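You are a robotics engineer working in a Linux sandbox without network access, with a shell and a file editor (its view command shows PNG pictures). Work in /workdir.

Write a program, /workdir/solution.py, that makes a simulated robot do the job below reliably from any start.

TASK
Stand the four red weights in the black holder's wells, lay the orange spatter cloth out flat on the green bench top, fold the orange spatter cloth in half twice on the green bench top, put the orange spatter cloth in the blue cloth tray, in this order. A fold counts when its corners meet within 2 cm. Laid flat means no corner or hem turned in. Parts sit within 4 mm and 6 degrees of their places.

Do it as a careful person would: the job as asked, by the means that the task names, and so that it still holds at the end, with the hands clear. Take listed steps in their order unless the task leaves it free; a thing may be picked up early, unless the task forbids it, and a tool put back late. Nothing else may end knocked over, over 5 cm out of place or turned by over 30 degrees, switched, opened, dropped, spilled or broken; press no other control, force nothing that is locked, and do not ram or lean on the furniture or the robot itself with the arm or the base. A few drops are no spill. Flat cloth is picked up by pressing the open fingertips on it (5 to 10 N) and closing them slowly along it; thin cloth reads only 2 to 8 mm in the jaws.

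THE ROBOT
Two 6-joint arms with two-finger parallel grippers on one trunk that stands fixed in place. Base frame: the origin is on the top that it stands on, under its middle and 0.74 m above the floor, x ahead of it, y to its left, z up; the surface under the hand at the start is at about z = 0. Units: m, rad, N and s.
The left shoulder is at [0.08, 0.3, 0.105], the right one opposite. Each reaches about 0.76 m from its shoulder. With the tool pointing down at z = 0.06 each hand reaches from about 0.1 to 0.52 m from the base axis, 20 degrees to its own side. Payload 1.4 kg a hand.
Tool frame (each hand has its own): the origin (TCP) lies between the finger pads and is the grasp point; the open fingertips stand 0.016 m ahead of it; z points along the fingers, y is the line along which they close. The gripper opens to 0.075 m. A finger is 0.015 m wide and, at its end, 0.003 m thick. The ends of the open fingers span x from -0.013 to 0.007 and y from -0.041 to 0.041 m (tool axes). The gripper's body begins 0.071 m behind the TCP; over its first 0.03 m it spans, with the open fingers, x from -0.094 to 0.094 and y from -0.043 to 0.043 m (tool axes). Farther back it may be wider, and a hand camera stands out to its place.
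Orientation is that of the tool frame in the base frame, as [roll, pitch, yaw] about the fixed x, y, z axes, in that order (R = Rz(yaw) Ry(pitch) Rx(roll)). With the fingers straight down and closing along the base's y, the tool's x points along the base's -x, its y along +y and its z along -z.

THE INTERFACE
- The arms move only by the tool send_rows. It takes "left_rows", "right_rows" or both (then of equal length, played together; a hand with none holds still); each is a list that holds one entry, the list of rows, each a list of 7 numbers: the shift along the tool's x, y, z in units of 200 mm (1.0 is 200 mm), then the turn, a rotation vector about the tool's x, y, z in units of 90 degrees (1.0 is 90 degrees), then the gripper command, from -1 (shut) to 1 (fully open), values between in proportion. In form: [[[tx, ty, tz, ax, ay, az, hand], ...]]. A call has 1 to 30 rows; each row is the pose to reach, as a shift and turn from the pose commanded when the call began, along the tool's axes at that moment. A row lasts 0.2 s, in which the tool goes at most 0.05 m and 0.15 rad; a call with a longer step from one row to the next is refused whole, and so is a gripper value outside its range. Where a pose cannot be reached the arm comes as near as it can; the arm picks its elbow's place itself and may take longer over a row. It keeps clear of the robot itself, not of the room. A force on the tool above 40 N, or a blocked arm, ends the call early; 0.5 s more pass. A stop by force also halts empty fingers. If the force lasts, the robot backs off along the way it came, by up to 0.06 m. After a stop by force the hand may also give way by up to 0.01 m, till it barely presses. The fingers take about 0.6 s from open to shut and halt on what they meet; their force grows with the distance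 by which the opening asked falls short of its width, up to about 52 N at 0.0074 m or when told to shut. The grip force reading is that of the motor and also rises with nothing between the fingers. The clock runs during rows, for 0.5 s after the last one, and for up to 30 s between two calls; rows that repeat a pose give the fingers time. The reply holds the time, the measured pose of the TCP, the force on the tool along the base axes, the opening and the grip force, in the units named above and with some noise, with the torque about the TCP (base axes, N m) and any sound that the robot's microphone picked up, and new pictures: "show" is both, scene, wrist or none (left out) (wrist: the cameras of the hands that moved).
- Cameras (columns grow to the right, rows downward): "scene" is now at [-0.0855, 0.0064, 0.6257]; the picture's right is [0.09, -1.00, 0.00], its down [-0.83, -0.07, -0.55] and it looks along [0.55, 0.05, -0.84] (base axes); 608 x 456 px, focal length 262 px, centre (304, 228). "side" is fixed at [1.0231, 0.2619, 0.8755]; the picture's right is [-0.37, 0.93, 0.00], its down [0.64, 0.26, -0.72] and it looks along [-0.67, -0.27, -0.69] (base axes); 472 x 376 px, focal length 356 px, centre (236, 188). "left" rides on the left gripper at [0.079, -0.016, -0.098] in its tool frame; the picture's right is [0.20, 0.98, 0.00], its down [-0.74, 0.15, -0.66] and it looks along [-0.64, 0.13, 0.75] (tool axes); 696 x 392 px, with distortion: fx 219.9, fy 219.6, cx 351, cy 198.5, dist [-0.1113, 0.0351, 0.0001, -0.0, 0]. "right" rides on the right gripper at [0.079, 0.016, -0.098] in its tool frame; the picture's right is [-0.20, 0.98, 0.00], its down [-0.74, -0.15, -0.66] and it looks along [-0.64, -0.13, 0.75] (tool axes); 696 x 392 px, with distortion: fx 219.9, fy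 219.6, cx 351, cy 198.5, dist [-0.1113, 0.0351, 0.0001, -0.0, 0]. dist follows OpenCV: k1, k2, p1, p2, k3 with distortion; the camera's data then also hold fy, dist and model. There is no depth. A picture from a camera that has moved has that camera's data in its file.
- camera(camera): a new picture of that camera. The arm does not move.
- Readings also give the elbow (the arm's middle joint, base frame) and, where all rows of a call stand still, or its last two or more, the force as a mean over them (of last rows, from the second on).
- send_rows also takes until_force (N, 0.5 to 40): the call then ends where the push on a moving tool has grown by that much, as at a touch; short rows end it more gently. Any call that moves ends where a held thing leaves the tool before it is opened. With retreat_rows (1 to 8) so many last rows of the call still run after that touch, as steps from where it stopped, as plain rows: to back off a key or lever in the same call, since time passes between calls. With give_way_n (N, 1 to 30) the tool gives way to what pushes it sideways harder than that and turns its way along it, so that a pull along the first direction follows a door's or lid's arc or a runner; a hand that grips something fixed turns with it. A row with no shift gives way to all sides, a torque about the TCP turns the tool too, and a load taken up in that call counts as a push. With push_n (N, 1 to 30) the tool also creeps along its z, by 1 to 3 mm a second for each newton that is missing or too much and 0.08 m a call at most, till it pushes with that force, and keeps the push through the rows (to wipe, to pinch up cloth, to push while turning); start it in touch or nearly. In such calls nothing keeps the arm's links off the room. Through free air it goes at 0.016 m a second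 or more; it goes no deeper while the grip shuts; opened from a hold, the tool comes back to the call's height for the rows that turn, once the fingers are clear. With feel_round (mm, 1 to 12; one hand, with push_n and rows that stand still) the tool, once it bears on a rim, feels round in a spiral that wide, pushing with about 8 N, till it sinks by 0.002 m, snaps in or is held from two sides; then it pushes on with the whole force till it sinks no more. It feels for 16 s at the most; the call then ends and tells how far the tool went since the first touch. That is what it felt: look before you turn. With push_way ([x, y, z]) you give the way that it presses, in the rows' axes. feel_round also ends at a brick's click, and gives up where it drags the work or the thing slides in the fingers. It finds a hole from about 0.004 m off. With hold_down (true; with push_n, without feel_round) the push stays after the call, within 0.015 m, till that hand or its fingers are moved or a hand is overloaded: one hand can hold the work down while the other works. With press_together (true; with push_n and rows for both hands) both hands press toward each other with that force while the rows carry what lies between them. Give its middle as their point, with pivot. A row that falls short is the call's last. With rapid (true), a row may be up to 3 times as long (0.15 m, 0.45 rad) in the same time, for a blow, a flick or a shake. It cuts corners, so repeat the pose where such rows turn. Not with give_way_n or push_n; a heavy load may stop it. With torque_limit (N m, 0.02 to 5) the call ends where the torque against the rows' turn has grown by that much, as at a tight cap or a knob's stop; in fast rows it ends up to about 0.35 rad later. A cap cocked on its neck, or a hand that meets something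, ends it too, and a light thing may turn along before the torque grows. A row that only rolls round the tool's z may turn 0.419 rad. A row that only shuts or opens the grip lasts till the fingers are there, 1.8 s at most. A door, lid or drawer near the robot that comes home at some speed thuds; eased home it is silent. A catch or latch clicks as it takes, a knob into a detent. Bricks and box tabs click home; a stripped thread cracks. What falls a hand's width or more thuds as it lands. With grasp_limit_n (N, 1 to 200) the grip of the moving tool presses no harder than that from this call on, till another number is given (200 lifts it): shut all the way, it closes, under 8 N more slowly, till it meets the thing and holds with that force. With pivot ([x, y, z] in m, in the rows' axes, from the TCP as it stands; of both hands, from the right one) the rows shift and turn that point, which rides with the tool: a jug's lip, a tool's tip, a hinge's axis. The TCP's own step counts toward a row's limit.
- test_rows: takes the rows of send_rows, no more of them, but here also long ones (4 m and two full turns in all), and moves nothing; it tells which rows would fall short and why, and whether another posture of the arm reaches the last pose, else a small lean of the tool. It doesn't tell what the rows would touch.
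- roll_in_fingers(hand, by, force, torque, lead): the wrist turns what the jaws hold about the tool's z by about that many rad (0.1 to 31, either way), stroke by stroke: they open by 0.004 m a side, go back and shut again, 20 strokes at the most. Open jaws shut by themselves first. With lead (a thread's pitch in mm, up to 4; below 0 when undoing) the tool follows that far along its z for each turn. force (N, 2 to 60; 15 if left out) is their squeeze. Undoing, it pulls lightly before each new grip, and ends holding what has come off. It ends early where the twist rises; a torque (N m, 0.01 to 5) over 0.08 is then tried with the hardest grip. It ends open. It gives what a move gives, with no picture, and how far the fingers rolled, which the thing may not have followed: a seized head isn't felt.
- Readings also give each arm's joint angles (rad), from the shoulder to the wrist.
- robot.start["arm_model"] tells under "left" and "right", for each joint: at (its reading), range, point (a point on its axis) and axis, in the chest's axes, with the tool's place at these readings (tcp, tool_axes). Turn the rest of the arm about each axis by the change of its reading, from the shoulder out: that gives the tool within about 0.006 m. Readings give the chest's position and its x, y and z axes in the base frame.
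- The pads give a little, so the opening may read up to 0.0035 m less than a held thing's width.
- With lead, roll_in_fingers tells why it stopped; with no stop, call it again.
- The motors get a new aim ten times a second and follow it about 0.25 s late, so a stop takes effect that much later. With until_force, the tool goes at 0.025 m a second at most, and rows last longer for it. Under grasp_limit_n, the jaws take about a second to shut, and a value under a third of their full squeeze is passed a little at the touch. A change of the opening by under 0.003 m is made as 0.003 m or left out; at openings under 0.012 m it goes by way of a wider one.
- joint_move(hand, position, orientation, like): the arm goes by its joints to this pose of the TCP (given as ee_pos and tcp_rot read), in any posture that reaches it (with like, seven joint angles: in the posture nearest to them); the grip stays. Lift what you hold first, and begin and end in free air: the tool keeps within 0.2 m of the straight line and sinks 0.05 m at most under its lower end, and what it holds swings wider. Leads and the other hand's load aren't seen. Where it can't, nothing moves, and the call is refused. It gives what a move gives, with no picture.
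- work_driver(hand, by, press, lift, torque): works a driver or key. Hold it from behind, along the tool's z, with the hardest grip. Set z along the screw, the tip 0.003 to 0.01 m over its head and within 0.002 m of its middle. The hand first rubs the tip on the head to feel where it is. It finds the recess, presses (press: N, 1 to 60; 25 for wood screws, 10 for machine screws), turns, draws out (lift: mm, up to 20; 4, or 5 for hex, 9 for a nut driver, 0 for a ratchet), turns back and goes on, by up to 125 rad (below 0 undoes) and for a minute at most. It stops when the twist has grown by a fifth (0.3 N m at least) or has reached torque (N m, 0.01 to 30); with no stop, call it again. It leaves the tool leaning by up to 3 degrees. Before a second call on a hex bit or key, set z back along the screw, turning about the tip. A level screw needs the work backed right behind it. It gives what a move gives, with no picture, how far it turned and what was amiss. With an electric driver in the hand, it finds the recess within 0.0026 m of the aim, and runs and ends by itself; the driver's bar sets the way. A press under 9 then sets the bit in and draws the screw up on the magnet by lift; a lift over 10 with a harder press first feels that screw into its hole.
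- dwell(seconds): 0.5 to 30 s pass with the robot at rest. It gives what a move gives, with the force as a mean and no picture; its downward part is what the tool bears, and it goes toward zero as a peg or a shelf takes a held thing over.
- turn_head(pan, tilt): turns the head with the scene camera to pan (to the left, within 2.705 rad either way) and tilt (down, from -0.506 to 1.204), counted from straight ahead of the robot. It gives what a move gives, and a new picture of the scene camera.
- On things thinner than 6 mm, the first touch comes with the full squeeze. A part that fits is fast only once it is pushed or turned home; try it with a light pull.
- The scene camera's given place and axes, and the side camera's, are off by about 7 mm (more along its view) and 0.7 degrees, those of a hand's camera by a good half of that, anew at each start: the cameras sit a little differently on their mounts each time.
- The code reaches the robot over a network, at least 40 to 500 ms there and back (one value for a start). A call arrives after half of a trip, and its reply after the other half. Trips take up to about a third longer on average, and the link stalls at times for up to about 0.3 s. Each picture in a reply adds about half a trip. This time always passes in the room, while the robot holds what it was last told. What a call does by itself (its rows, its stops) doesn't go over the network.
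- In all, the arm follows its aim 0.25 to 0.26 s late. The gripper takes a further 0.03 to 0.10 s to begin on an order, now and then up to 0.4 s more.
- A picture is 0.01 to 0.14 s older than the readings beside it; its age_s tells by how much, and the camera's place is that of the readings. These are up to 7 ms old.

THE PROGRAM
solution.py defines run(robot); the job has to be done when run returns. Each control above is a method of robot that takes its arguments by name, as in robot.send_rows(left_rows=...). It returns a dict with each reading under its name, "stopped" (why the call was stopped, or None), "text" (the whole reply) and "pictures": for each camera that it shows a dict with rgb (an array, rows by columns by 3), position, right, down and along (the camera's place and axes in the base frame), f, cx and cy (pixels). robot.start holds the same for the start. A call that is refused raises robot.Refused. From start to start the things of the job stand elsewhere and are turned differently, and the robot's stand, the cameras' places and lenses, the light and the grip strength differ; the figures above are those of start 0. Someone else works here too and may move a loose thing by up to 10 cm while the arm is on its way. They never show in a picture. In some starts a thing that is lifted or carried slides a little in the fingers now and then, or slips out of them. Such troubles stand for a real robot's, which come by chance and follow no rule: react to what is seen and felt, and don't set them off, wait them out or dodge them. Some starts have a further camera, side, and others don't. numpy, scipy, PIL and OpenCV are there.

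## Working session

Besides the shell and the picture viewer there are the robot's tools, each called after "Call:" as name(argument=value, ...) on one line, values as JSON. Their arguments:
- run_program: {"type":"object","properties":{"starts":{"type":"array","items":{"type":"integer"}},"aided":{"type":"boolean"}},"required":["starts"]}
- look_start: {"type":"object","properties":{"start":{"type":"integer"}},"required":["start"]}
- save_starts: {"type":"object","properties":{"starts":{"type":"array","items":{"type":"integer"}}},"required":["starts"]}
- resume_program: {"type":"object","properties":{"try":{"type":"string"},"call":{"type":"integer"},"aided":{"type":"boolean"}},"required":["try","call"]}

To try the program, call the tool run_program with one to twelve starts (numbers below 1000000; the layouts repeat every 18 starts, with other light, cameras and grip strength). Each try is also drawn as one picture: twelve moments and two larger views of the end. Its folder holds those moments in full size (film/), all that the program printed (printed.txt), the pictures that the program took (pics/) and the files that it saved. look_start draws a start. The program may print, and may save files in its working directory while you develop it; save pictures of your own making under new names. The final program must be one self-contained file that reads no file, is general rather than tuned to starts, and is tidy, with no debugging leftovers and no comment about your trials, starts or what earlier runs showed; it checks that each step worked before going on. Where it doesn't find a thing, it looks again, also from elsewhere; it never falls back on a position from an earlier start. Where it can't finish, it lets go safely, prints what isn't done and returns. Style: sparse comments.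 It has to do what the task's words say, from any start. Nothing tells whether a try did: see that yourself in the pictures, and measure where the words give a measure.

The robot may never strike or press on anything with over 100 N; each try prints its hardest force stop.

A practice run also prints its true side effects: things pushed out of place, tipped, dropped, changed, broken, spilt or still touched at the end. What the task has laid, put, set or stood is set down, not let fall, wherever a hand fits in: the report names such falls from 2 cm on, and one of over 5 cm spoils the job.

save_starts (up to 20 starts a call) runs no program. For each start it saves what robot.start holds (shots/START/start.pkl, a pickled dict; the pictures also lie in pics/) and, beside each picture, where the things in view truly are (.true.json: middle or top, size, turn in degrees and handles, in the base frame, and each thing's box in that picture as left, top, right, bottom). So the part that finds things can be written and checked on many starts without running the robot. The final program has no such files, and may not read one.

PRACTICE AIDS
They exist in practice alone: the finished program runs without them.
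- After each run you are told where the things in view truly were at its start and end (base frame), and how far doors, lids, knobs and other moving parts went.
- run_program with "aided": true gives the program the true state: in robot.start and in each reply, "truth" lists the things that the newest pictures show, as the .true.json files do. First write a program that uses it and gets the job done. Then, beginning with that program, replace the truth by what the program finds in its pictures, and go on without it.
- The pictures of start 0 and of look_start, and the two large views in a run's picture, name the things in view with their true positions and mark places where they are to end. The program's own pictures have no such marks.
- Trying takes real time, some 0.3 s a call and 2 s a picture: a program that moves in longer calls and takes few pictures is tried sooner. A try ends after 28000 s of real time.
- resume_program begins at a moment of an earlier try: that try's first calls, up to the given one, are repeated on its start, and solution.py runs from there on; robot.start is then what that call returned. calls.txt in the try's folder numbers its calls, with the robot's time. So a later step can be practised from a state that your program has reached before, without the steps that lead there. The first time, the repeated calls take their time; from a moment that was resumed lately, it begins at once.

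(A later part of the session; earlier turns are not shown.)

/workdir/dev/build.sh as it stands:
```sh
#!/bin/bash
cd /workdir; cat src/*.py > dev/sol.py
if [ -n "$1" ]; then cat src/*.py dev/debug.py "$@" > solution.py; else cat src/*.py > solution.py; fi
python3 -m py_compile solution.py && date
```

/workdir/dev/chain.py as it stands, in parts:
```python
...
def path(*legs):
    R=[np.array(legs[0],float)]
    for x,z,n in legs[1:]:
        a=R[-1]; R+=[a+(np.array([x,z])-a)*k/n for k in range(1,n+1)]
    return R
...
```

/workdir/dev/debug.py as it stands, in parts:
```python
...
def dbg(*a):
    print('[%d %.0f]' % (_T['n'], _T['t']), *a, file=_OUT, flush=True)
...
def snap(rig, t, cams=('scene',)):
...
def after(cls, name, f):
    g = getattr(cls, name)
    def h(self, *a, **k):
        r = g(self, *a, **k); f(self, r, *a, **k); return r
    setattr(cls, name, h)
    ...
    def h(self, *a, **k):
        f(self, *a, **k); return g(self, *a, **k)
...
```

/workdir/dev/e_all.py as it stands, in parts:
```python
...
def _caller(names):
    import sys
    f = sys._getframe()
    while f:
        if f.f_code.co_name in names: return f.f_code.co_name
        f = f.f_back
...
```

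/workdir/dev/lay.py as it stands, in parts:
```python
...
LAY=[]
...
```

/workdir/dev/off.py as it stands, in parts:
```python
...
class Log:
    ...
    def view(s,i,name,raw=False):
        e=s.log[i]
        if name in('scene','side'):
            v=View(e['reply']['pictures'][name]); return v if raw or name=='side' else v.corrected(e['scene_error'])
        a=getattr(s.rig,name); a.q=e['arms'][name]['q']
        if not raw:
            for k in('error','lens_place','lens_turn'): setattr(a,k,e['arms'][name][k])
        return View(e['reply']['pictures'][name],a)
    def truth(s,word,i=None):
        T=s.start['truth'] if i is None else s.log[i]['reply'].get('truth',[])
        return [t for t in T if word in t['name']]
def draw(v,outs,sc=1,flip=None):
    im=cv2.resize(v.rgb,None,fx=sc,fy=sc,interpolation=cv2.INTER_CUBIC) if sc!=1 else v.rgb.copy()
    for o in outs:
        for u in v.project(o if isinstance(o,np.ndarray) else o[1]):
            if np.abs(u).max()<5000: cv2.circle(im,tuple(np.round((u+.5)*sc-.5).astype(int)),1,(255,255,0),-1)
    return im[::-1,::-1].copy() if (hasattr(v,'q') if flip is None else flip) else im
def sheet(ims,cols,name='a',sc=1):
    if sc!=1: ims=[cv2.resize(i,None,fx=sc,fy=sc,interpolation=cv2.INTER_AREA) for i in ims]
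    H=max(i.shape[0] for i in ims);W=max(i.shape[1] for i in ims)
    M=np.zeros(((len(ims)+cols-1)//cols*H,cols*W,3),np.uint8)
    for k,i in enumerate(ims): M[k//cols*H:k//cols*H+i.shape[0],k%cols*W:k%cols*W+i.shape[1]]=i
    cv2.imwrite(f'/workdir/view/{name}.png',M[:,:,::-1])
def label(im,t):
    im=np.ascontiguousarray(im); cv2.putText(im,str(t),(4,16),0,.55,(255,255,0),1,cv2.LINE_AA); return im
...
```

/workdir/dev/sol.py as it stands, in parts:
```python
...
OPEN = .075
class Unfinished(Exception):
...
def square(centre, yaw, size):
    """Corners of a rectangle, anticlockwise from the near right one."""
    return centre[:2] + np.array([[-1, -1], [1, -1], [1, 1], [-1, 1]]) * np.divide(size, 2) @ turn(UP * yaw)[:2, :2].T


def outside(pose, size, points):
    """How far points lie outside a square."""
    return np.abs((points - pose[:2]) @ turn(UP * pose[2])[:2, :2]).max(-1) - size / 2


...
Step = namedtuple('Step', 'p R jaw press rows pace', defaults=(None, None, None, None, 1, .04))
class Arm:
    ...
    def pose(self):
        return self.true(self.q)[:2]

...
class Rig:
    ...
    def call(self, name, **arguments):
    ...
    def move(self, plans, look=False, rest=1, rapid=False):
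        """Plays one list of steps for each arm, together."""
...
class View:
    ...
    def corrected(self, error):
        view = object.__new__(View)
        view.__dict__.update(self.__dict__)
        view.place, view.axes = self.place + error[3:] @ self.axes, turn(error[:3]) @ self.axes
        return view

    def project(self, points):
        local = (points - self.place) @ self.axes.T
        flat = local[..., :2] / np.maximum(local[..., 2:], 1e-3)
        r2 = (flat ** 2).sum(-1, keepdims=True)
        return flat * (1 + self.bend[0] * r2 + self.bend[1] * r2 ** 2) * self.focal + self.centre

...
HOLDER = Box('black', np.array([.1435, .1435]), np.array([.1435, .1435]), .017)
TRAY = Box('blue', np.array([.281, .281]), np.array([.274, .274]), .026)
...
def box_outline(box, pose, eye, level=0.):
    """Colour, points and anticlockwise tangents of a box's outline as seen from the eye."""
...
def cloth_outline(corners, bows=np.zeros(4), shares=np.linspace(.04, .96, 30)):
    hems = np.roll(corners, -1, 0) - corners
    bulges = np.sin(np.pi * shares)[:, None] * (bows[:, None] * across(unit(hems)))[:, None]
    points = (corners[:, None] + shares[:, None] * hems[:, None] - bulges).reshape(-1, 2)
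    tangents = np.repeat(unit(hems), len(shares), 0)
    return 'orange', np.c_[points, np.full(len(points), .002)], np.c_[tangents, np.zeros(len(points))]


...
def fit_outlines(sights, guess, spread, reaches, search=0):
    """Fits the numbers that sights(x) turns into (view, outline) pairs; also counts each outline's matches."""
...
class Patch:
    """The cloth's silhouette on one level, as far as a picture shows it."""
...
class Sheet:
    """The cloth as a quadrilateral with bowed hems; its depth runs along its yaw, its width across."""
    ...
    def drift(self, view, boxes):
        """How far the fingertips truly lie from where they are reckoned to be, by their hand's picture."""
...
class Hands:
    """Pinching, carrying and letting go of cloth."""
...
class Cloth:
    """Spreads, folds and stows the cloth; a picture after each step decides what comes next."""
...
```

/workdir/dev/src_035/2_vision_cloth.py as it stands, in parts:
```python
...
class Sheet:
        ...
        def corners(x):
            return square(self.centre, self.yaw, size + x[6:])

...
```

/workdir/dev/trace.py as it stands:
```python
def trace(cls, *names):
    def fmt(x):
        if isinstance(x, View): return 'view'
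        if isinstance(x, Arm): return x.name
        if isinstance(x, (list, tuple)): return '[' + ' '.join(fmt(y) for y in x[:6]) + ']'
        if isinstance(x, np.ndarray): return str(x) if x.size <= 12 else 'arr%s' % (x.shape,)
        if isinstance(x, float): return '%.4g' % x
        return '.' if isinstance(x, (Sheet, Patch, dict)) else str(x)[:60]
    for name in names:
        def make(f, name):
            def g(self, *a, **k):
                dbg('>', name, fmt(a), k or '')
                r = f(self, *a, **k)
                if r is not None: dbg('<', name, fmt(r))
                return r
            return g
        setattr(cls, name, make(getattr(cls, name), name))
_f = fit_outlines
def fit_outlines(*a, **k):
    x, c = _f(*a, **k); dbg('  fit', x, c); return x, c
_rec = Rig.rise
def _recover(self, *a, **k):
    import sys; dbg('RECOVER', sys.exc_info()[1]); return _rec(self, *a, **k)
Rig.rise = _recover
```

```bash
cd /workdir/runs; for s in 127 129 140 143; do echo == $s; awk '/> fold_again/{p=1} p{print} /TRUE/{if(p){exit}}' 040_start$s/dbg.txt | grep -E 'true|TRUE|PINCH|PRESSED|DRIFT|SHORT|held' | cut -c1-210 | uniq -f2 | head -20; done
```

```text
== 127
[157 405]    DRIFT [-0.0018  0.0037] cloth only [-0.0015  0.0027] hand [ 0.2504 -0.0224  0.0852]
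[159 414]    DRIFT [-0.0046 -0.0028] cloth only [-0.0043 -0.0043] hand [ 0.3355 -0.0098  0.0841]
[161 419]    PINCH right [ 0.2525 -0.0242] facing 1 head 0.10 z [ 0.5617  0.0571 -0.8253] [0.287 0.283 0.28  0.277]
[161 419]    PINCH left [ 0.4276 -0.0003] facing -1 head 0.10 z [ 0.0993  0.0101 -0.995 ] [0.208 0.203 0.212 0.208]
[165 426]    PRESSED right miss [-1.9 -1.1] aim shift [0. 0.]
[165 426]    PRESSED left miss [-0.  0.] aim shift [-1.7 -0.9]
[166 426]    true pressed [[0.423, 0.207, 0.003], [0.423, 0.203, 0.001], [0.46, -0.209, 0.001], [0.459, -0.205, 0.005]] 0.5
[169 432]    held [('right', 0.0034), ('left', 0.0036)]
[170 432]    true pinched [[0.424, 0.172, 0.003], [0.423, 0.17, 0.001], [0.458, -0.171, 0.001], [0.458, -0.166, 0.005]] 0.42
[171 437]    held [('left', 0.0036), ('right', 0.0034)]
[172 437]    true hanging [[0.45, 0.162, 0.069], [0.451, 0.158, 0.067], [0.463, 0.149, 0.061], [0.466, 0.153, 0.079]] 0.06
[173 441]    held [('left', 0.0036), ('right', 0.0034)]
[178 456]    TRUE [[0.539, 0.155, 0.001], [0.54, 0.153, 0.003], [0.546, 0.149, 0.003], [0.53, 0.156, 0.007]] 0.26 gaps [ 3  7  9 11 11 18]
== 129
[154 469]    DRIFT [-0.0024 -0.0035] cloth only [-0.0024 -0.0031] hand [0.254  0.0114 0.0838]
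[156 479]    DRIFT [-0.001   0.0094] cloth only [0.    0.012] hand [0.3358 0.0127 0.0829]
[158 485]    PINCH left [0.2575 0.0125] facing 1 head 0.00 z [ 0.5646  0.0016 -0.8253] [0.278 0.277 0.278 0.268]
[158 485]    PINCH right [0.4237 0.0027] facing -1 head 0.00 z [ 0.0998  0.0003 -0.995 ] [0.197 0.198 0.219 0.219]
[162 495]    PRESSED left miss [-0.5  0.7] aim shift [-1.   2.6]
[162 495]    PRESSED right miss [-1.3 -0.3] aim shift [-0.8  0.9]
[163 495]    true pressed [[0.449, -0.19, 0.001], [0.447, -0.192, 0.002], [0.437, 0.222, 0.001], [0.421, 0.223, 0.001]] 0.5
[166 502]    held [('left', 0.0032), ('right', 0.0048)]
[167 502]    true pinched [[0.454, -0.147, 0.001], [0.453, -0.147, 0.003], [0.443, 0.178, 0.001], [0.426, 0.183, 0.001]] 0.4
[168 508]    held [('left', 0.0032), ('right', 0.0045)]
[169 508]    true hanging [[0.405, -0.173, 0.088], [0.402, -0.169, 0.09], [0.398, -0.14, 0.061], [0.403, -0.124, 0.052]] 0.07
[170 514]    held [('left', 0.0032), ('right', 0.0045)]
[171 519]    held [('left', 0.0032), ('right', 0.0046)]
[175 530]    TRUE [[0.481, -0.163, 0.004], [0.48, -0.16, 0.001], [0.508, -0.131, 0.001], [0.515, -0.114, 0.001]] 0.27 gaps [ 4 18 40 42 58 60]
== 140
[128 328]    DRIFT [-0.0075  0.0097] cloth only [-0.0072  0.0076] hand [ 0.2469 -0.0838  0.0859]
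[130 337]    DRIFT [-0.0111 -0.0138] cloth only [-0.0093 -0.0185] hand [ 0.3264 -0.0818  0.0835]
[132 342]    PINCH right [ 0.2525 -0.094 ] facing 1 head 0.02 z [ 0.5645  0.0128 -0.8253] [0.27  0.265 0.287 0.28 ]
[132 342]    PINCH left [ 0.4296 -0.0669] facing -1 head 0.02 z [ 0.3893  0.0089 -0.9211] [0.222 0.217 0.198 0.189]
[136 349]    PRESSED right miss [-0.5 -1.1] aim shift [0. 0.]
[136 349]    PRESSED left miss [ 1.  -0.2] aim shift [-2.1  0.6]
[137 349]    true pressed [[0.439, -0.29, 0.001], [0.438, -0.285, 0.003], [0.435, 0.129, 0.006], [0.433, 0.121, 0.001]] 0.51
[140 356]    held [('right', 0.0037), ('left', 0.0039)]
[141 356]    true pinched [[0.437, -0.261, 0.001], [0.438, -0.25, 0.003], [0.447, 0.084, 0.006], [0.44, 0.083, 0.001]] 0.42
[142 361]    held [('left', 0.0039), ('right', 0.0035)]
[143 361]    true hanging [[0.477, 0.115, 0.052], [0.485, 0.12, 0.08], [0.481, 0.125, 0.073], [0.484, 0.116, 0.08]] 0.06
[144 365]    held [('left', 0.0039), ('right', 0.0035)]
[145 370]    held [('left', 0.0039), ('right', 0.0037)]
[149 385]    TRUE [[0.547, 0.129, 0.001], [0.523, 0.141, 0.003], [0.516, 0.15, 0.001], [0.512, 0.149, 0.004]] 0.27 gaps [ 5 12 14 27 37 40]
== 143
[309 770]    DRIFT [-0.0135 -0.0071] cloth only [-0.0138 -0.0085] hand [0.2484 0.0031 0.0861]
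[311 778]    DRIFT [-0.0038  0.0047] cloth only [-0.0032  0.0068] hand [ 0.3274 -0.0115  0.0817]
[313 783]    PINCH left [0.2642 0.0061] facing 1 head -0.15 z [ 0.5579 -0.0872 -0.8253] [0.279 0.262 0.265 0.272]
[313 783]    PINCH right [ 0.4253 -0.0316] facing -1 head -0.15 z [ 0.  0. -1.] [0.206 0.207 0.211 0.198]
[317 790]    PRESSED left miss [ 1.5 -0.9] aim shift [0. 0.]
[317 790]    PRESSED right miss [-0.5 -1.3] aim shift [-2.2  0.1]
[318 790]    true pressed [[0.403, -0.236, 0.003], [0.468, 0.171, 0.001], [0.469, 0.175, 0.017], [0.402, -0.228, 0.008]] 0.51
[321 796]    held [('left', 0.0032), ('right', 0.0036)]
[322 796]    true pinched [[0.41, -0.203, 0.003], [0.466, 0.136, 0.001], [0.47, 0.135, 0.015], [0.413, -0.186, 0.008]] 0.42
[323 801]    held [('left', 0.0032), ('right', 0.0034)]
[324 801]    true hanging [[0.453, -0.15, 0.065], [0.474, -0.152, 0.075], [0.484, -0.169, 0.081], [0.442, -0.15, 0.083]] 0.07
[325 804]    held [('left', 0.0032), ('right', 0.0034)]
[330 819]    TRUE [[0.538, -0.155, 0.001], [0.538, -0.144, 0.002], [0.537, -0.153, 0.016], [0.52, -0.156, 0.001]] 0.25 gaps [11 15 17 18 22 23]
```

```bash
cd /workdir/dev; cat > t_big.py <<'E'
"""big crops: t_big.py DIR:call[:cam] ..."""
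from off import *
ims=[]
for a in sys.argv[1:]:
    a=a.split(':'); L=Log('/workdir/runs/'+a[0]); cam=a[2] if len(a)>2 else 'scene'
    i=[i for i,e in enumerate(L.log) if e['n']==int(a[1])][0]; v=L.view(i,cam); e=L.log[i]
    T=[t for t in e['reply'].get('truth',[]) if 'spatter' in t['name']]
    im=np.clip(v.rgb*(120/max(np.median(v.rgb[...,1]),60)),0,255).astype(np.uint8)
    P=v.project(np.array(T[0]['own_corners'])) if T else np.zeros((0,2))
    m=v.masks['orange']
    if cam in('left','right'): im=im[::-1,::-1]; m=m[::-1,::-1]; P=np.array(im.shape[1::-1])-1-P
    ys,xs=np.nonzero(cv2.morphologyEx(m.astype(np.uint8),cv2.MORPH_OPEN,np.ones((5,5))))
    x0,x1,y0,y1=max(xs.min()-15,0),xs.max()+15,max(ys.min()-15,0),ys.max()+15
    k=min(620/(x1-x0),470/(y1-y0)); im=cv2.resize(np.ascontiguousarray(im[y0:y1,x0:x1]),None,fx=k,fy=k,interpolation=cv2.INTER_CUBIC)
    for j,p in enumerate(P):
        if np.abs(p).max()<3000: cv2.circle(im,tuple(((p-[x0,y0]+.5)*k).astype(int)),2,(255,255,255),-1)
    ims.append(label(im,':'.join(a)))
sheet(ims,3)
E
python3 - <<'E'
import pickle
for s in (127,140):
    L=pickle.load(open('/workdir/runs/040_start%d/log.pkl'%s,'rb'))
    print([(e['n'],e.get('tag','')[4:],list(e['reply']['pictures'])) for e in L['log'] if e['reply'].get('pictures') and (156<=e['n']<=192 if s==127 else 127<=e['n']<=150)])
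E
```

```text
[(156, 'find f1', ['scene']), (157, '', ['right']), (159, '', ['left']), (161, '', ['right']), (166, 'pressed', ['scene']), (170, 'pinched', ['scene']), (172, 'hanging', ['scene']), (178, 'find f2', ['scene']), (183, 'find f2', ['scene']), (184, 'hover', ['left'])]
[(127, 'find f1', ['scene']), (128, '', ['right']), (130, '', ['left']), (132, '', ['right']), (137, 'pressed', ['scene']), (141, 'pinched', ['scene']), (143, 'hanging', ['scene']), (149, 'find f2', ['scene']), (150, 'hover', ['left'])]
```

```bash
cd /workdir/dev; python3 t_big.py 040_start127:159:left 040_start127:166 040_start127:170 040_start127:172 040_start127:178 040_start127:184:left 040_start140:141 040_start140:149 040_start140:150:left
```

```text
(no output)
```

View /workdir/view/a.png

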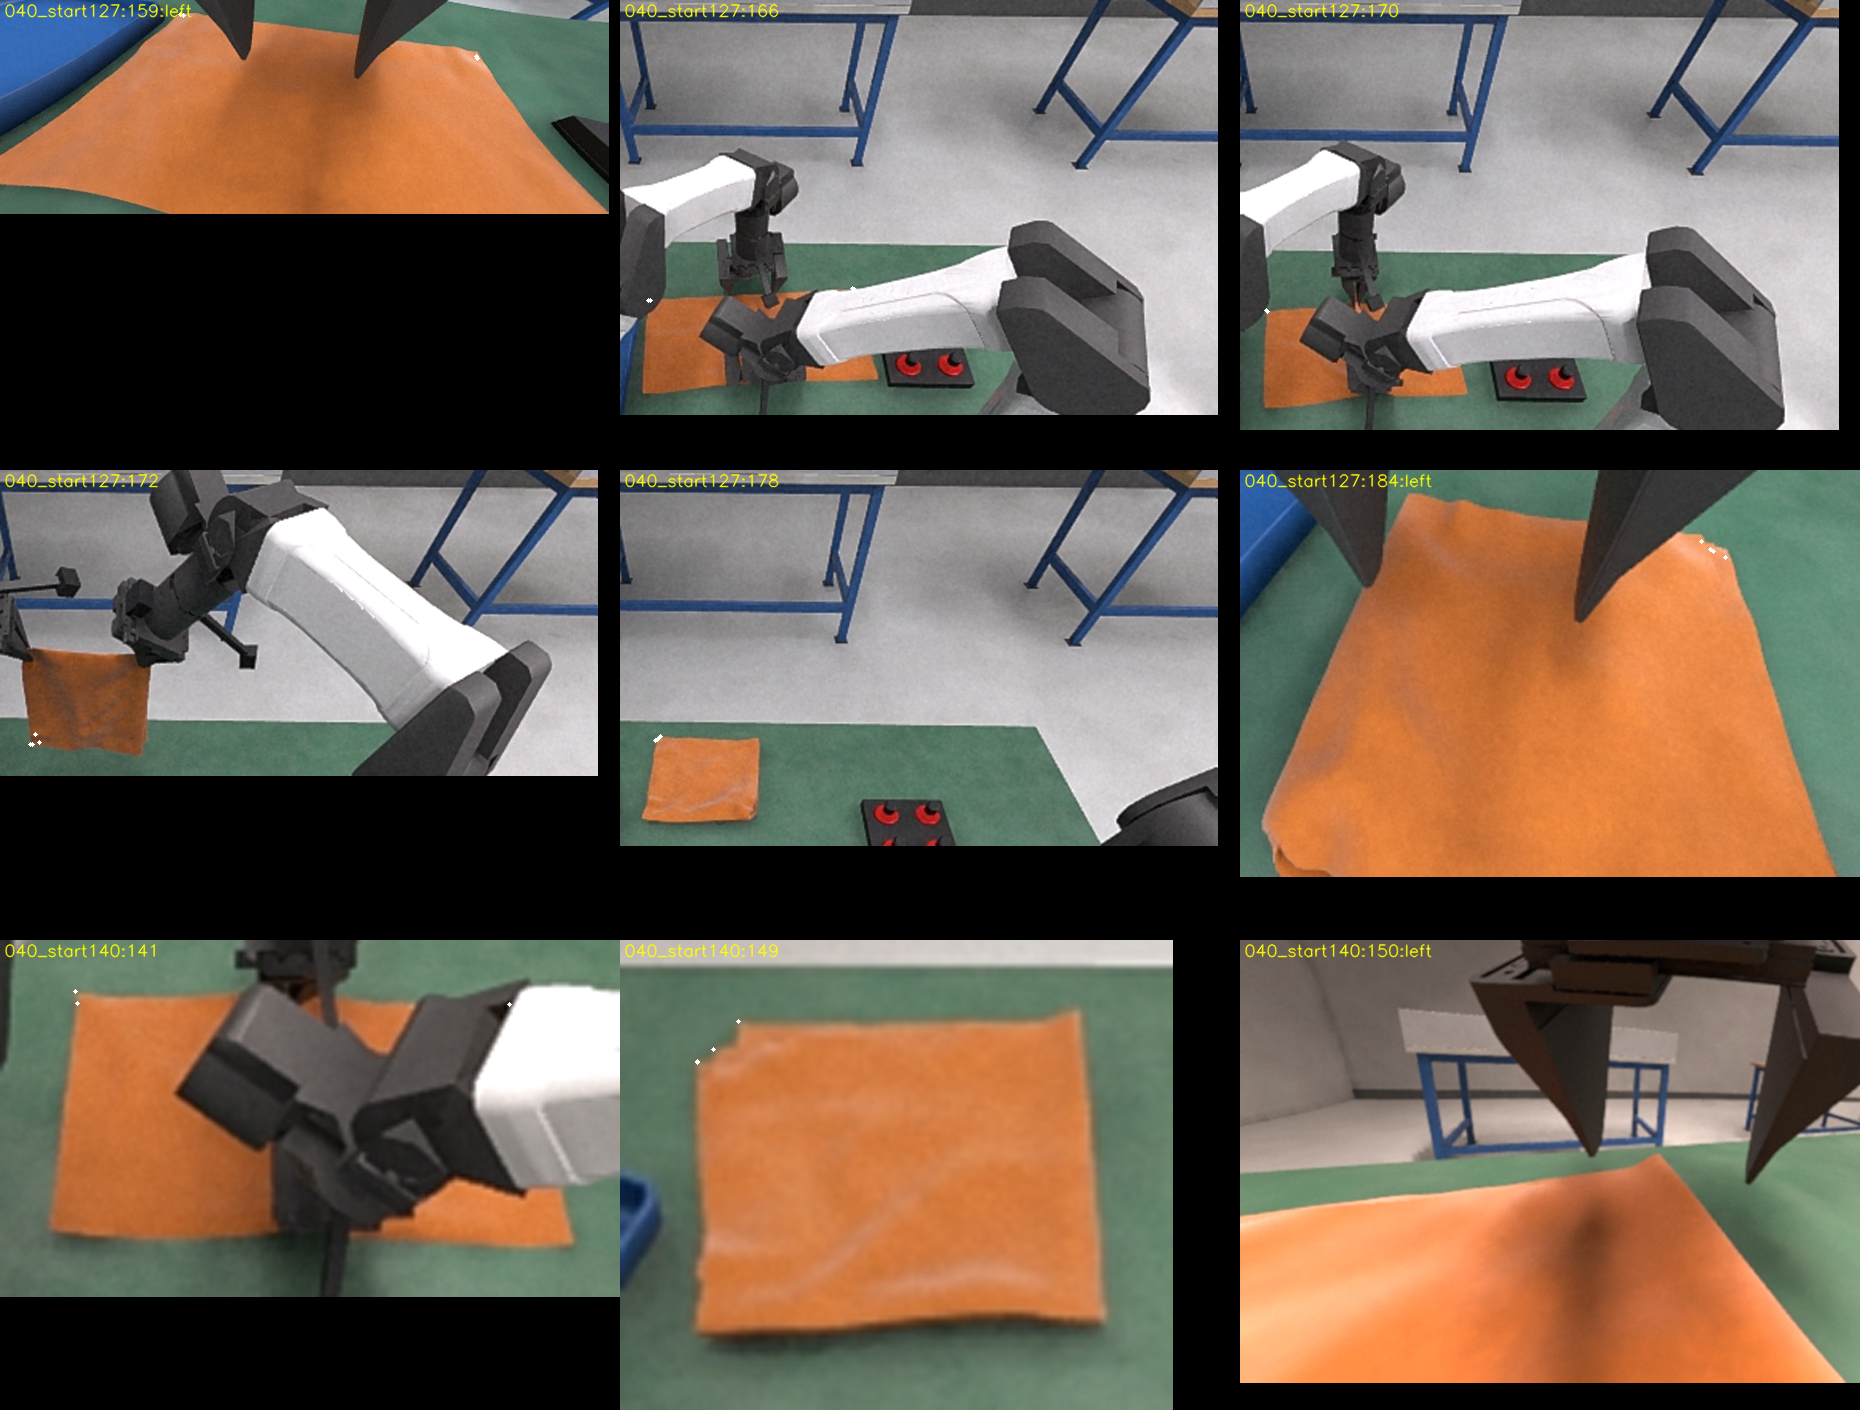

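```bash
cd /workdir/dev; cat > /tmp/v.py <<'E'
import sys; sys.path.insert(0,'/workdir/dev')
from off import *
ims=[]
for d,n in (('040_start140',109),('040_start127',138)):
    L=Log('/workdir/runs/'+d)
    for i,e in enumerate(L.log):
        if n<=e['n']<=n+8:
            for cam in e['reply'].get('pictures',{}):
                ims.append(label(draw(L.view(i,cam),[]),'%s %d %s %s'%(d,e['n'],cam,e.get('tag'))))
sheet(ims[:6],3,sc=.9)
E
python3 /tmp/v.py; cd ../runs; for s in 126 127 128 129 131 135 140 143; do echo == $s; awk '/> fold_once/{p=1} p{print} /TRUE/{if(p){exit}}' 040_start$s/dbg.txt | grep -E 'true (pressed|pinched|hanging)|TRUE' | cut -c1-170 ; done
```

```text
== 126
[269 742]    true pressed [[0.161, -0.224, 0.003], [0.571, -0.217, 0.001], [0.566, 0.196, 0.001], [0.155, 0.181, 0.003]] 0.98
[273 747]    true pinched [[0.172, -0.228, 0.002], [0.552, -0.208, 0.001], [0.511, 0.207, 0.001], [0.171, 0.186, 0.003]] 0.88
[275 751]    true hanging [[0.397, -0.232, 0.073], [0.439, -0.202, 0.066], [0.401, 0.193, 0.073], [0.396, 0.178, 0.059]] 0.08
[281 772]    TRUE [[0.429, -0.265, 0.003], [0.444, -0.247, 0.002], [0.424, 0.169, 0.001], [0.442, 0.151, 0.001]] 0.5 gaps [ 23  25 398 416 416 434]
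== 127
[144 372]    true pressed [[0.567, 0.202, 0.001], [0.154, 0.184, 0.001], [0.161, -0.222, 0.005], [0.576, -0.208, 0.002]] 0.98
[148 376]    true pinched [[0.547, 0.203, 0.001], [0.17, 0.188, 0.001], [0.179, -0.228, 0.004], [0.558, -0.213, 0.003]] 0.93
[150 379]    true hanging [[0.428, 0.194, 0.062], [0.43, 0.187, 0.058], [0.408, -0.221, 0.058], [0.417, -0.214, 0.064]] 0.09
[156 400]    TRUE [[0.421, 0.208, 0.002], [0.422, 0.203, 0.001], [0.463, -0.209, 0.001], [0.462, -0.205, 0.005]] 0.51 gaps [  5   6 410 414 415 419]
== 128
[147 422]    true pressed [[0.153, -0.202, 0.003], [0.567, -0.208, 0.001], [0.58, 0.2, 0.001], [0.168, 0.211, 0.003]] 0.99
[151 429]    true pinched [[0.175, -0.211, 0.002], [0.543, -0.213, 0.001], [0.559, 0.203, 0.001], [0.18, 0.206, 0.003]] 0.91
[153 432]    true hanging [[0.419, -0.218, 0.067], [0.422, -0.201, 0.055], [0.406, 0.207, 0.071], [0.405, 0.196, 0.063]] 0.09
[159 454]    TRUE [[0.418, -0.22, 0.001], [0.428, -0.207, 0.003], [0.452, 0.204, 0.001], [0.453, 0.194, 0.001]] 0.51 gaps [ 10  17 402 412 415 425]
== 129
[141 425]    true pressed [[0.105, -0.21, 0.001], [0.52, -0.204, 0.001], [0.522, 0.205, 0.001], [0.108, 0.198, 0.001]] 0.99
[145 432]    true pinched [[0.126, -0.207, 0.001], [0.503, -0.206, 0.001], [0.503, 0.21, 0.001], [0.139, 0.207, 0.001]] 0.91
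[147 436]    true hanging [[0.357, -0.201, 0.052], [0.357, -0.203, 0.058], [0.338, 0.201, 0.068], [0.334, 0.202, 0.082]] 0.09
[153 463]    TRUE [[0.444, -0.193, 0.001], [0.442, -0.194, 0.002], [0.441, 0.221, 0.001], [0.424, 0.222, 0.001]] 0.49 gaps [  2  17 414 415 415 416]
== 131
[147 417]    true pressed [[0.128, -0.25, 0.003], [0.537, -0.29, 0.001], [0.586, 0.112, 0.001], [0.174, 0.15, 0.001]] 0.97
[151 424]    true pinched [[0.14, -0.257, 0.001], [0.517, -0.294, 0.001], [0.565, 0.117, 0.001], [0.191, 0.155, 0.001]] 0.92
[153 427]    true hanging [[0.4, -0.278, 0.062], [0.406, -0.271, 0.064], [0.408, 0.135, 0.066], [0.408, 0.131, 0.058]] 0.12
[159 449]    TRUE [[0.437, -0.275, 0.001], [0.437, -0.269, 0.003], [0.437, 0.142, 0.003], [0.438, 0.139, 0.001]] 0.52 gaps [  4   6 408 411 414 417]
== 135
[303 860]    true pressed [[0.162, -0.204, 0.006], [0.152, 0.205, 0.001], [0.566, 0.217, 0.001], [0.574, -0.191, 0.001]] 0.98
[307 866]    true pinched [[0.184, -0.211, 0.006], [0.173, 0.205, 0.001], [0.549, 0.216, 0.001], [0.552, -0.197, 0.001]] 0.9
[309 870]    true hanging [[0.414, -0.199, 0.06], [0.394, 0.209, 0.062], [0.423, 0.211, 0.064], [0.424, -0.199, 0.075]] 0.08
[315 891]    TRUE [[0.426, -0.199, 0.001], [0.463, 0.215, 0.003], [0.462, 0.205, 0.003], [0.399, -0.204, 0.007]] 0.51 gaps [ 10  28 406 414 416 424]
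== 140
[115 294]    true pressed [[0.154, -0.295, 0.001], [0.565, -0.292, 0.001], [0.574, 0.116, 0.006], [0.164, 0.115, 0.001]] 0.98
[119 299]    true pinched [[0.169, -0.298, 0.001], [0.545, -0.295, 0.001], [0.555, 0.121, 0.005], [0.18, 0.117, 0.001]] 0.91
[121 302]    true hanging [[0.416, -0.297, 0.054], [0.423, -0.292, 0.06], [0.429, 0.118, 0.065], [0.428, 0.106, 0.06]] 0.13
[127 323]    TRUE [[0.44, -0.289, 0.001], [0.438, -0.284, 0.003], [0.431, 0.131, 0.006], [0.431, 0.122, 0.001]] 0.51 gaps [  6  10 406 411 415 420]
== 143
[296 737]    true pressed [[0.133, -0.212, 0.001], [0.184, 0.189, 0.005], [0.586, 0.157, 0.012], [0.541, -0.239, 0.004]] 0.95
[300 742]    true pinched [[0.15, -0.22, 0.001], [0.198, 0.188, 0.006], [0.573, 0.165, 0.008], [0.522, -0.244, 0.005]] 0.91
[302 745]    true hanging [[0.436, -0.233, 0.061], [0.401, 0.168, 0.064], [0.414, 0.179, 0.066], [0.457, -0.224, 0.068]] 0.13
[308 765]    TRUE [[0.403, -0.236, 0.003], [0.468, 0.171, 0.001], [0.469, 0.175, 0.017], [0.402, -0.228, 0.008]] 0.51 gaps [  9  17 404 409 412 417]
```

View /workdir/view/a.png

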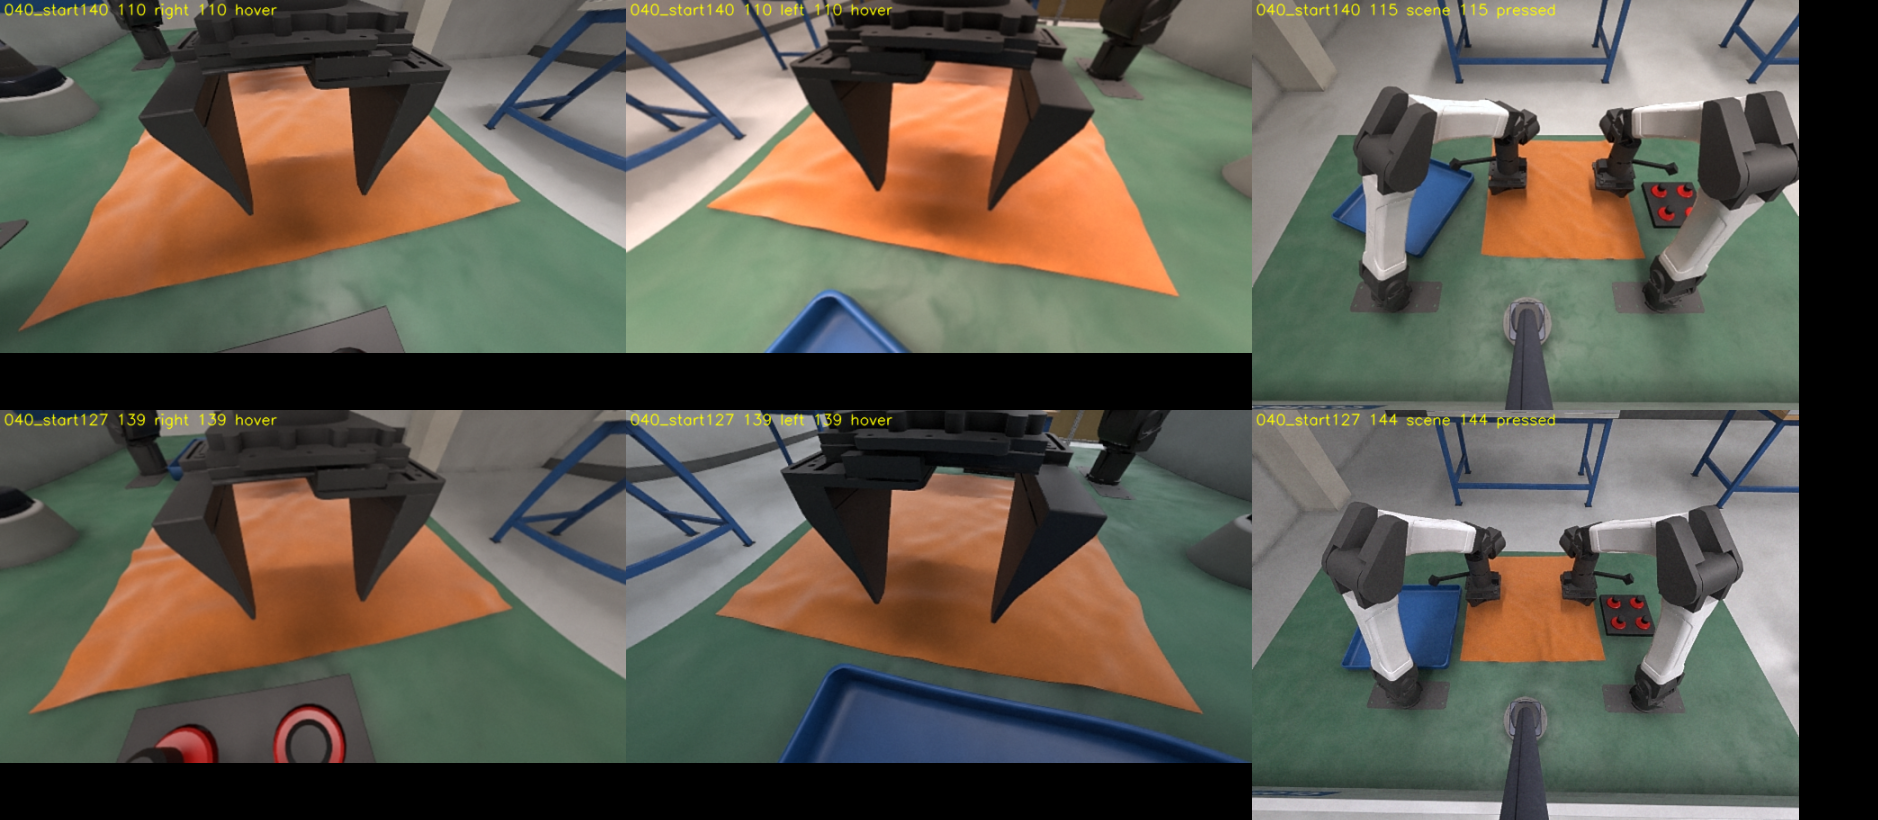

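```bash
cd /workdir/dev; cat > t_dr3.py <<'E'
from off import *
ims=[]
for s,n0,n in ((129,153,156),(140,127,130),(127,156,159),(143,308,311)):
    L=Log('/workdir/runs/040_start%d'%s); ix={e['n']:i for i,e in enumerate(L.log)}
    v=L.view(ix[n0],'scene'); sh=Sheet(v,Patch(v)); ex=L.log[ix[n0]]['extra']
    cam=list(L.log[ix[n]]['reply']['pictures'])[0]; h=L.view(ix[n],cam)
    boxes=(HOLDER,ex['holder']),(TRAY,ex['tray'])
    outs=[cloth_outline(sh.corners,sh.bows)]+[box_outline(b,p,h.place) for b,p in boxes]
    x,c=fit_outlines(lambda x:[(h.corrected(x),o) for o in outs],np.zeros(6),np.repeat([.015,.012],3),(20,10,6))
    T=np.array(L.truth('spatter',ix[n0])[0]['own_corners'])
    print(s,np.degrees(x[:3]).round(1),x[3:],c,sh.drift(h,boxes)); print(sh.corners.round(3).tolist(),T.tolist())
    edge=np.c_[np.full(30,ex['edge']),np.linspace(-.6,.6,30),np.zeros(30)]
    ims.append(label(draw(h.corrected(x),outs+[edge],1.3),s))
sheet(ims,2)
E
python3 t_dr3.py
```

```text
129 [0.6 1.6 0.5] [ 0.0129 -0.0098  0.004 ] [76, 14, 4] [-0.001   0.0094]
[[0.233, -0.2], [0.445, -0.196], [0.443, 0.22], [0.238, 0.218]] [[0.444, -0.193, 0.001], [0.442, -0.194, 0.002], [0.441, 0.221, 0.001], [0.424, 0.222, 0.001]]
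140 [ 1.7  0.  -0.6] [-0.0105 -0.0214 -0.0069] [71, 7, 34] [-0.0111 -0.0138]
[[0.232, -0.294], [0.442, -0.289], [0.432, 0.128], [0.223, 0.125]] [[0.44, -0.289, 0.001], [0.438, -0.284, 0.003], [0.431, 0.131, 0.006], [0.431, 0.122, 0.001]]
127 [ 0.7 -0.  -0.4] [-0.0013 -0.0091 -0.0003] [78, 6, 31] [-0.0046 -0.0028]
[[0.257, -0.231], [0.465, -0.209], [0.422, 0.207], [0.215, 0.187]] [[0.421, 0.208, 0.002], [0.422, 0.203, 0.001], [0.463, -0.209, 0.001], [0.462, -0.205, 0.005]]
143 [0.9 0.1 0.3] [ 0.0035 -0.0113  0.0025] [76, 45, 10] [-0.0038  0.0047]
[[0.199, -0.203], [0.408, -0.238], [0.473, 0.178], [0.264, 0.207]] [[0.403, -0.236, 0.003], [0.468, 0.171, 0.001], [0.469, 0.175, 0.017], [0.402, -0.228, 0.008]]
```

View /workdir/view/a.png

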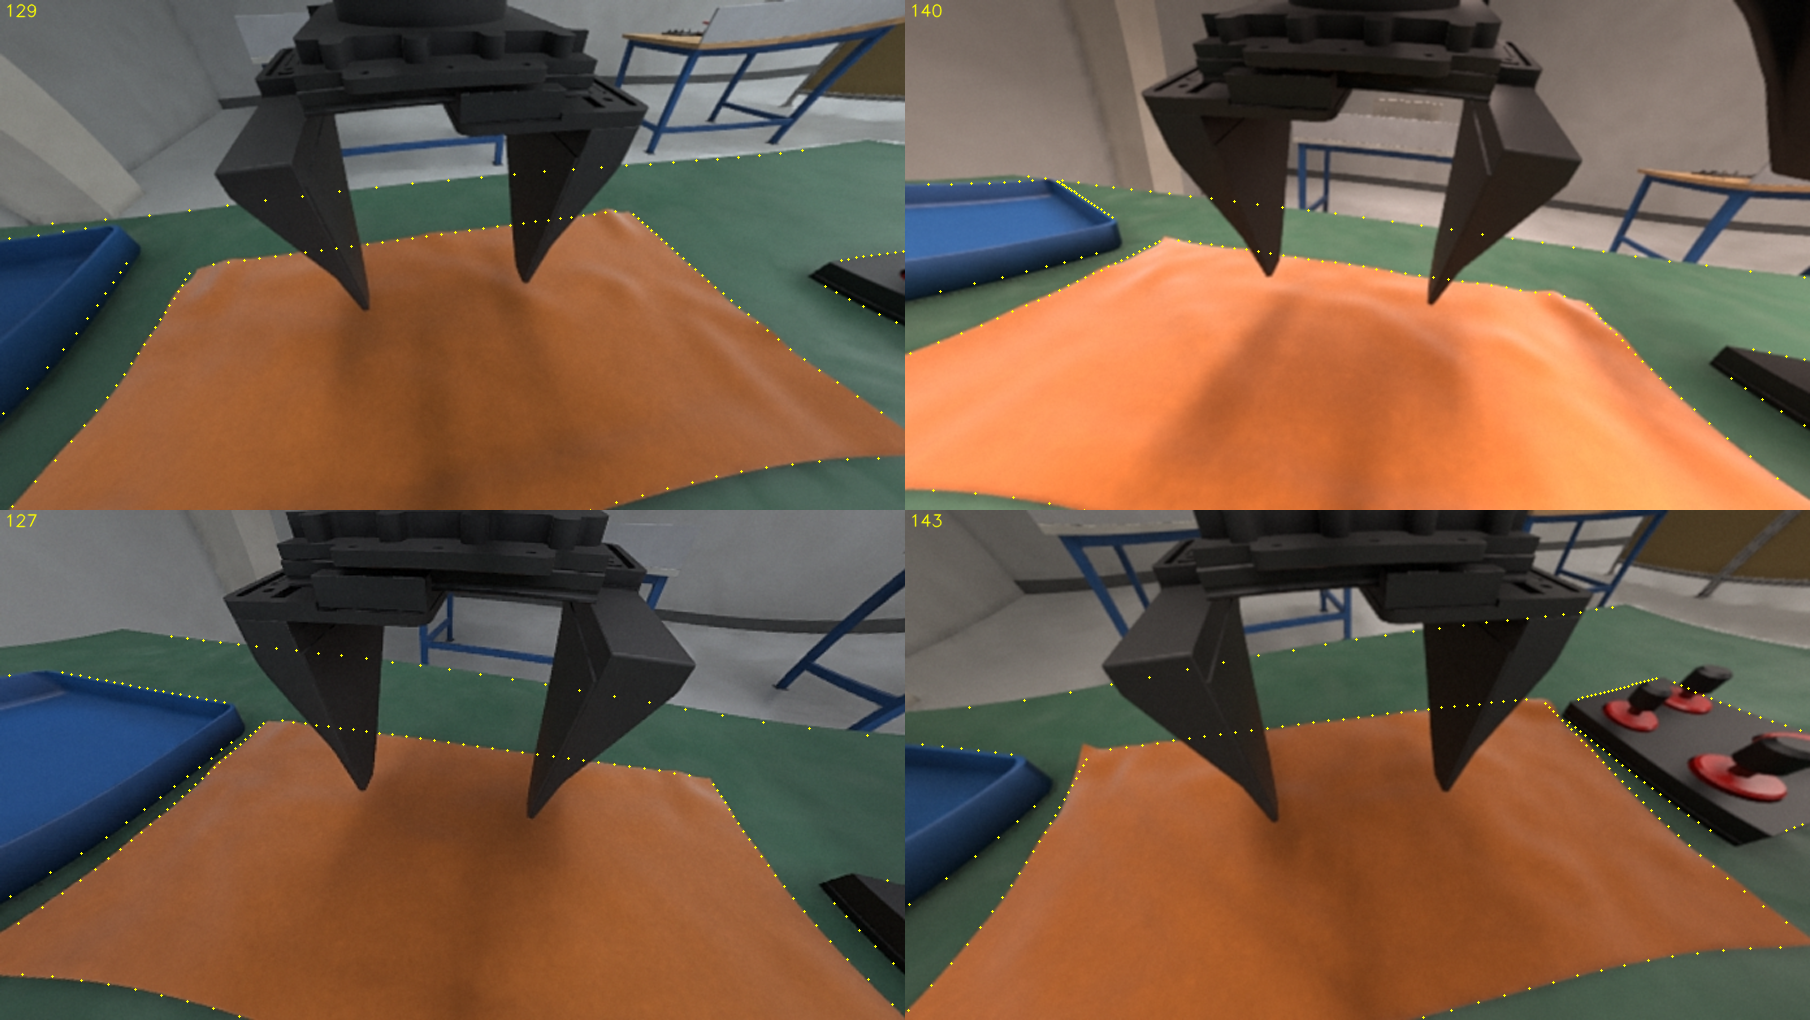

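```bash
cd /workdir/dev; cat lay.py | head -30; cat t_smoke2.py | head -60; cat t_fake.py | head -60
```

```text
import json,glob,numpy as np
LAY=[]
for s in range(18):
    T={}
    for f in glob.glob(f'/workdir/shots/{s}/pics/*.true.json'):
        for t in json.load(open(f))['things']: T[t['name']]=t
    tr=T['cloth tray']; b=[t for n,t in T.items() if 'bench' in n][0]
    LAY.append(dict(tray=np.r_[tr['top'][:2],np.radians(tr['yaw'])],holder=np.r_[np.add(b['top'][:2],[.075,-.36]),0],far=b['top'][0]+.36))
if __name__=='__main__':
    import cv2
    ims=[]
    for s,l in enumerate(LAY):
        im=np.full((260,420,3),255,np.uint8); P=lambda p:(int(240-p[1]*330),int(225-p[0]*330))
        def box(c,h,col):
            R=np.array([[np.cos(c[2]),-np.sin(c[2])],[np.sin(c[2]),np.cos(c[2])]]); K=c[:2]+np.array([[1,1],[1,-1],[-1,-1],[-1,1]])*h@R.T
            cv2.polylines(im,[np.array([P(k) for k in K])],True,col,1); return K
        K=box(l['tray'],.14,(255,0,0)); H=box(l['holder'],.072,(0,0,0)); lo,hi=H[:,1].max(),K[:,1].min()
        box(np.array([l['far']-.225,(lo+hi)/2,0]),.205,(0,128,255)); cv2.line(im,P([l['far'],.7]),P([l['far'],-.5]),(0,150,0))
        for y in(-.3,0,.3): cv2.circle(im,P([.06*(y!=0),y]),16,(99,99,99))
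        cv2.putText(im,'%d lane %.2f..%.2f w%.2f mid %.2f'%(s,lo,hi,hi-lo,(lo+hi)/2),(4,14),0,.5,(0,0,0)); ims.append(im)
    cv2.imwrite('/workdir/view/a.png',np.vstack([np.hstack((ims+[im*0]*2)[k:k+4]) for k in range(0,20,4)]))
from t_smoke import *
for d in sorted(glob.glob('/workdir/runs/037*')):
    L=Log(d)
    for i,e in enumerate(L.log):
        if e.get('tag','').split(' ')[1:2]==['find']:
            v=L.view(i,'scene'); p=Patch(v)
            if p.area>.85*CLOTH_SIDE**2 or i<70:
                rig,b,c,v=fake(L,i); t=time.time()
                h=c.hem_corners(p); print(d[-3:],e['n'],'%.2f'%(p.area/CLOTH_SIDE**2),h and [round(g.cost,2) for g in h.values()])
                try:
                    if h: c.take(h)
                    else: c.take_tip(p)
                except Stopped as x: print(x)
                if i>70: break
"""plays cloth moves against a fake robot that just follows, to count rows and catch exceptions"""
from off import *
L=Log('/workdir/runs/031_start16'); rig=L.rig
class Fake:
    class Refused(Exception): pass
def call(name,**kw):
    if name=='send_rows':
        rows={k:np.array(v[0]) for k,v in kw.items() if k.endswith('_rows')}
        r=next(iter(rows.values())); st=np.diff(np.vstack([np.zeros(7),r]),axis=0)
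        print('  rows',len(r),'max step %.3f turn %.2f'%(.2*norm(st[:,:3]).max(),1.57*norm(st[:,3:6]).max()),kw.get('rapid',''))
    for a in rig.arms: a.q=a.goal_q; a.width=.002
    return {'stopped':None}
rig.call=call
i=[i for i,e in enumerate(L.log) if e.get('tag','').endswith('lay_out')][0]
v=L.view(i,'scene'); rig.look=lambda arm=None:v
b=Bench(rig); b.holder,b.tray,b.edge=L.holder,L.tray,.592; b.holder_arm,b.tray_arm=rig.right,rig.left
c=Cloth(rig,b); h=c.hands
for a in rig.arms: h.facing[a]=-1; h.roll[a]=0.; a.jaw=0
h.carry_both([(.34,.42)],0,.39)
try: c.lay_out(.39)
except Stopped as e: print(e)
print(c.near_hem(Patch(v,(.34,0),(.24,.35)),0))
```

```bash
cd /workdir/dev; cat > /tmp/v.py <<'E'
import sys; sys.path.insert(0,'/workdir/dev')
from off import *
from lay import LAY
for s,l in enumerate(LAY):
    obs=[(l['holder'],.1435),(l['tray'],.281)]; out=[]
    for sign in (1,-1):
      for xs in ((.33,.35,.37),(.39,.41,.43)):
        best=(-1,)
        for x in xs:
            for y in np.arange(-.15,.25,.01):
                c=np.array([x+l['far']-.595,y])
                P=np.vstack([cloth_outline(square(c,sign*a,(.205,.41)),shares=np.linspace(0,1,9))[1][:,:2] for a in np.linspace(0,np.pi/2,10)])
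                r=min(outside(p,z,P).min() for p,z in obs)
                best=max(best,(min(r,.03)-.02*abs(y)-.02*x,r,c))
        out.append('%+d %4.0f (%.2f %.2f)'%(sign,1000*best[1],*best[2]))
    K=square(l['tray'],l['tray'][2],.281); print(s,'lane %.2f..%.2f'%(l['holder'][1]+.072,K[:,1].min()),' | '.join(out))
E
python3 /tmp/v.py
```

```text
0 lane -0.29..0.22 +1   25 (0.33 -0.03) | +1   26 (0.39 -0.03) | -1   26 (0.33 -0.03) | -1   27 (0.39 -0.03)
1 lane -0.24..0.21 +1   -5 (0.33 -0.01) | +1    2 (0.43 -0.01) | -1   -5 (0.33 -0.01) | -1   -2 (0.43 -0.01)
2 lane -0.24..0.35 +1   39 (0.33 0.03) | +1   39 (0.39 0.03) | -1   39 (0.33 0.03) | -1   39 (0.39 0.03)
3 lane -0.29..0.23 +1   34 (0.28 -0.02) | +1   35 (0.34 -0.01) | -1   34 (0.28 -0.02) | -1   36 (0.34 -0.01)
4 lane -0.29..0.18 +1    9 (0.35 -0.05) | +1   28 (0.43 -0.03) | -1    9 (0.35 -0.05) | -1   28 (0.43 -0.03)
5 lane -0.34..0.18 +1   35 (0.33 -0.07) | +1   29 (0.39 -0.08) | -1   35 (0.33 -0.07) | -1   29 (0.39 -0.08)
6 lane -0.04..0.38 +1   -0 (0.33 -0.13) | +1   14 (0.43 0.20) | -1   -0 (0.33 -0.09) | -1   14 (0.43 0.20)
7 lane -0.24..0.24 +1   12 (0.33 0.01) | +1   14 (0.43 0.00) | -1   13 (0.33 0.01) | -1   13 (0.41 0.00)
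8 lane -0.24..0.24 +1   19 (0.33 0.01) | +1   18 (0.43 0.00) | -1   19 (0.33 0.01) | -1   16 (0.39 0.01)
9 lane -0.24..0.30 +1   39 (0.33 0.03) | +1   39 (0.39 0.03) | -1   39 (0.33 0.03) | -1   39 (0.39 0.03)
10 lane -0.24..0.32 +1   39 (0.33 0.03) | +1   39 (0.39 0.03) | -1   39 (0.33 0.03) | -1   39 (0.39 0.03)
11 lane -0.29..0.12 +1  -23 (0.32 -0.08) | +1  -17 (0.38 -0.09) | -1  -23 (0.32 -0.08) | -1  -12 (0.38 -0.09)
12 lane -0.24..0.21 +1    5 (0.37 0.00) | +1   22 (0.43 0.01) | -1    5 (0.37 0.00) | -1   22 (0.43 0.01)
13 lane -0.24..0.32 +1   39 (0.33 0.03) | +1   39 (0.39 0.03) | -1   39 (0.33 0.03) | -1   39 (0.39 0.03)
14 lane -0.34..0.15 +1   19 (0.33 -0.09) | +1   19 (0.43 -0.10) | -1   19 (0.33 -0.09) | -1   19 (0.41 -0.09)
15 lane -0.24..0.29 +1   39 (0.33 0.03) | +1   39 (0.39 0.03) | -1   39 (0.33 0.03) | -1   39 (0.39 0.03)
16 lane -0.24..0.31 +1   39 (0.33 0.03) | +1   39 (0.39 0.03) | -1   39 (0.33 0.03) | -1   39 (0.39 0.03)
17 lane -0.24..0.19 +1   -1 (0.33 -0.01) | +1   -1 (0.43 -0.02) | -1   -1 (0.33 -0.01) | -1   -5 (0.41 -0.02)
```

```bash
cd /workdir/dev; cat > e_x1.py <<'E'
_po2 = Hands.press_on
def _stepwise(self, grips, jaw, press, tries):
    fold = _caller(('fold_once', 'fold_again'))
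    if fold: jaw = OPEN
    r = _po2(self, grips, jaw, press, tries)
    if fold:
        rig = self.rig
        snap(rig, 'pressedhand', ('left', 'right'))
        for j in (.071, .067, .063, .059, .055, .05, .045, .035, .025, .015):
            rig.move({a: [Step(jaw=j)] for a in grips}); snap(rig, 'step')
            dbg('   STEP', [(a.name, a.width, a.pose[0].round(4).tolist()) for a in grips])
    return r
Hands.press_on = _stepwise
def _grip_done(self, r, arms, jaws, force):
    snap(self, 'shut')
after(Rig, 'grip', _grip_done)
def _stop(self, *a): raise Unfinished('enough')
Cloth.line_up = _stop; Cloth.spread = _stop
E
python3 resume.py 040_start140 108 dev/trace.py dev/e_all.py dev/e_x1.py
```

```text
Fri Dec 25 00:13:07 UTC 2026
```

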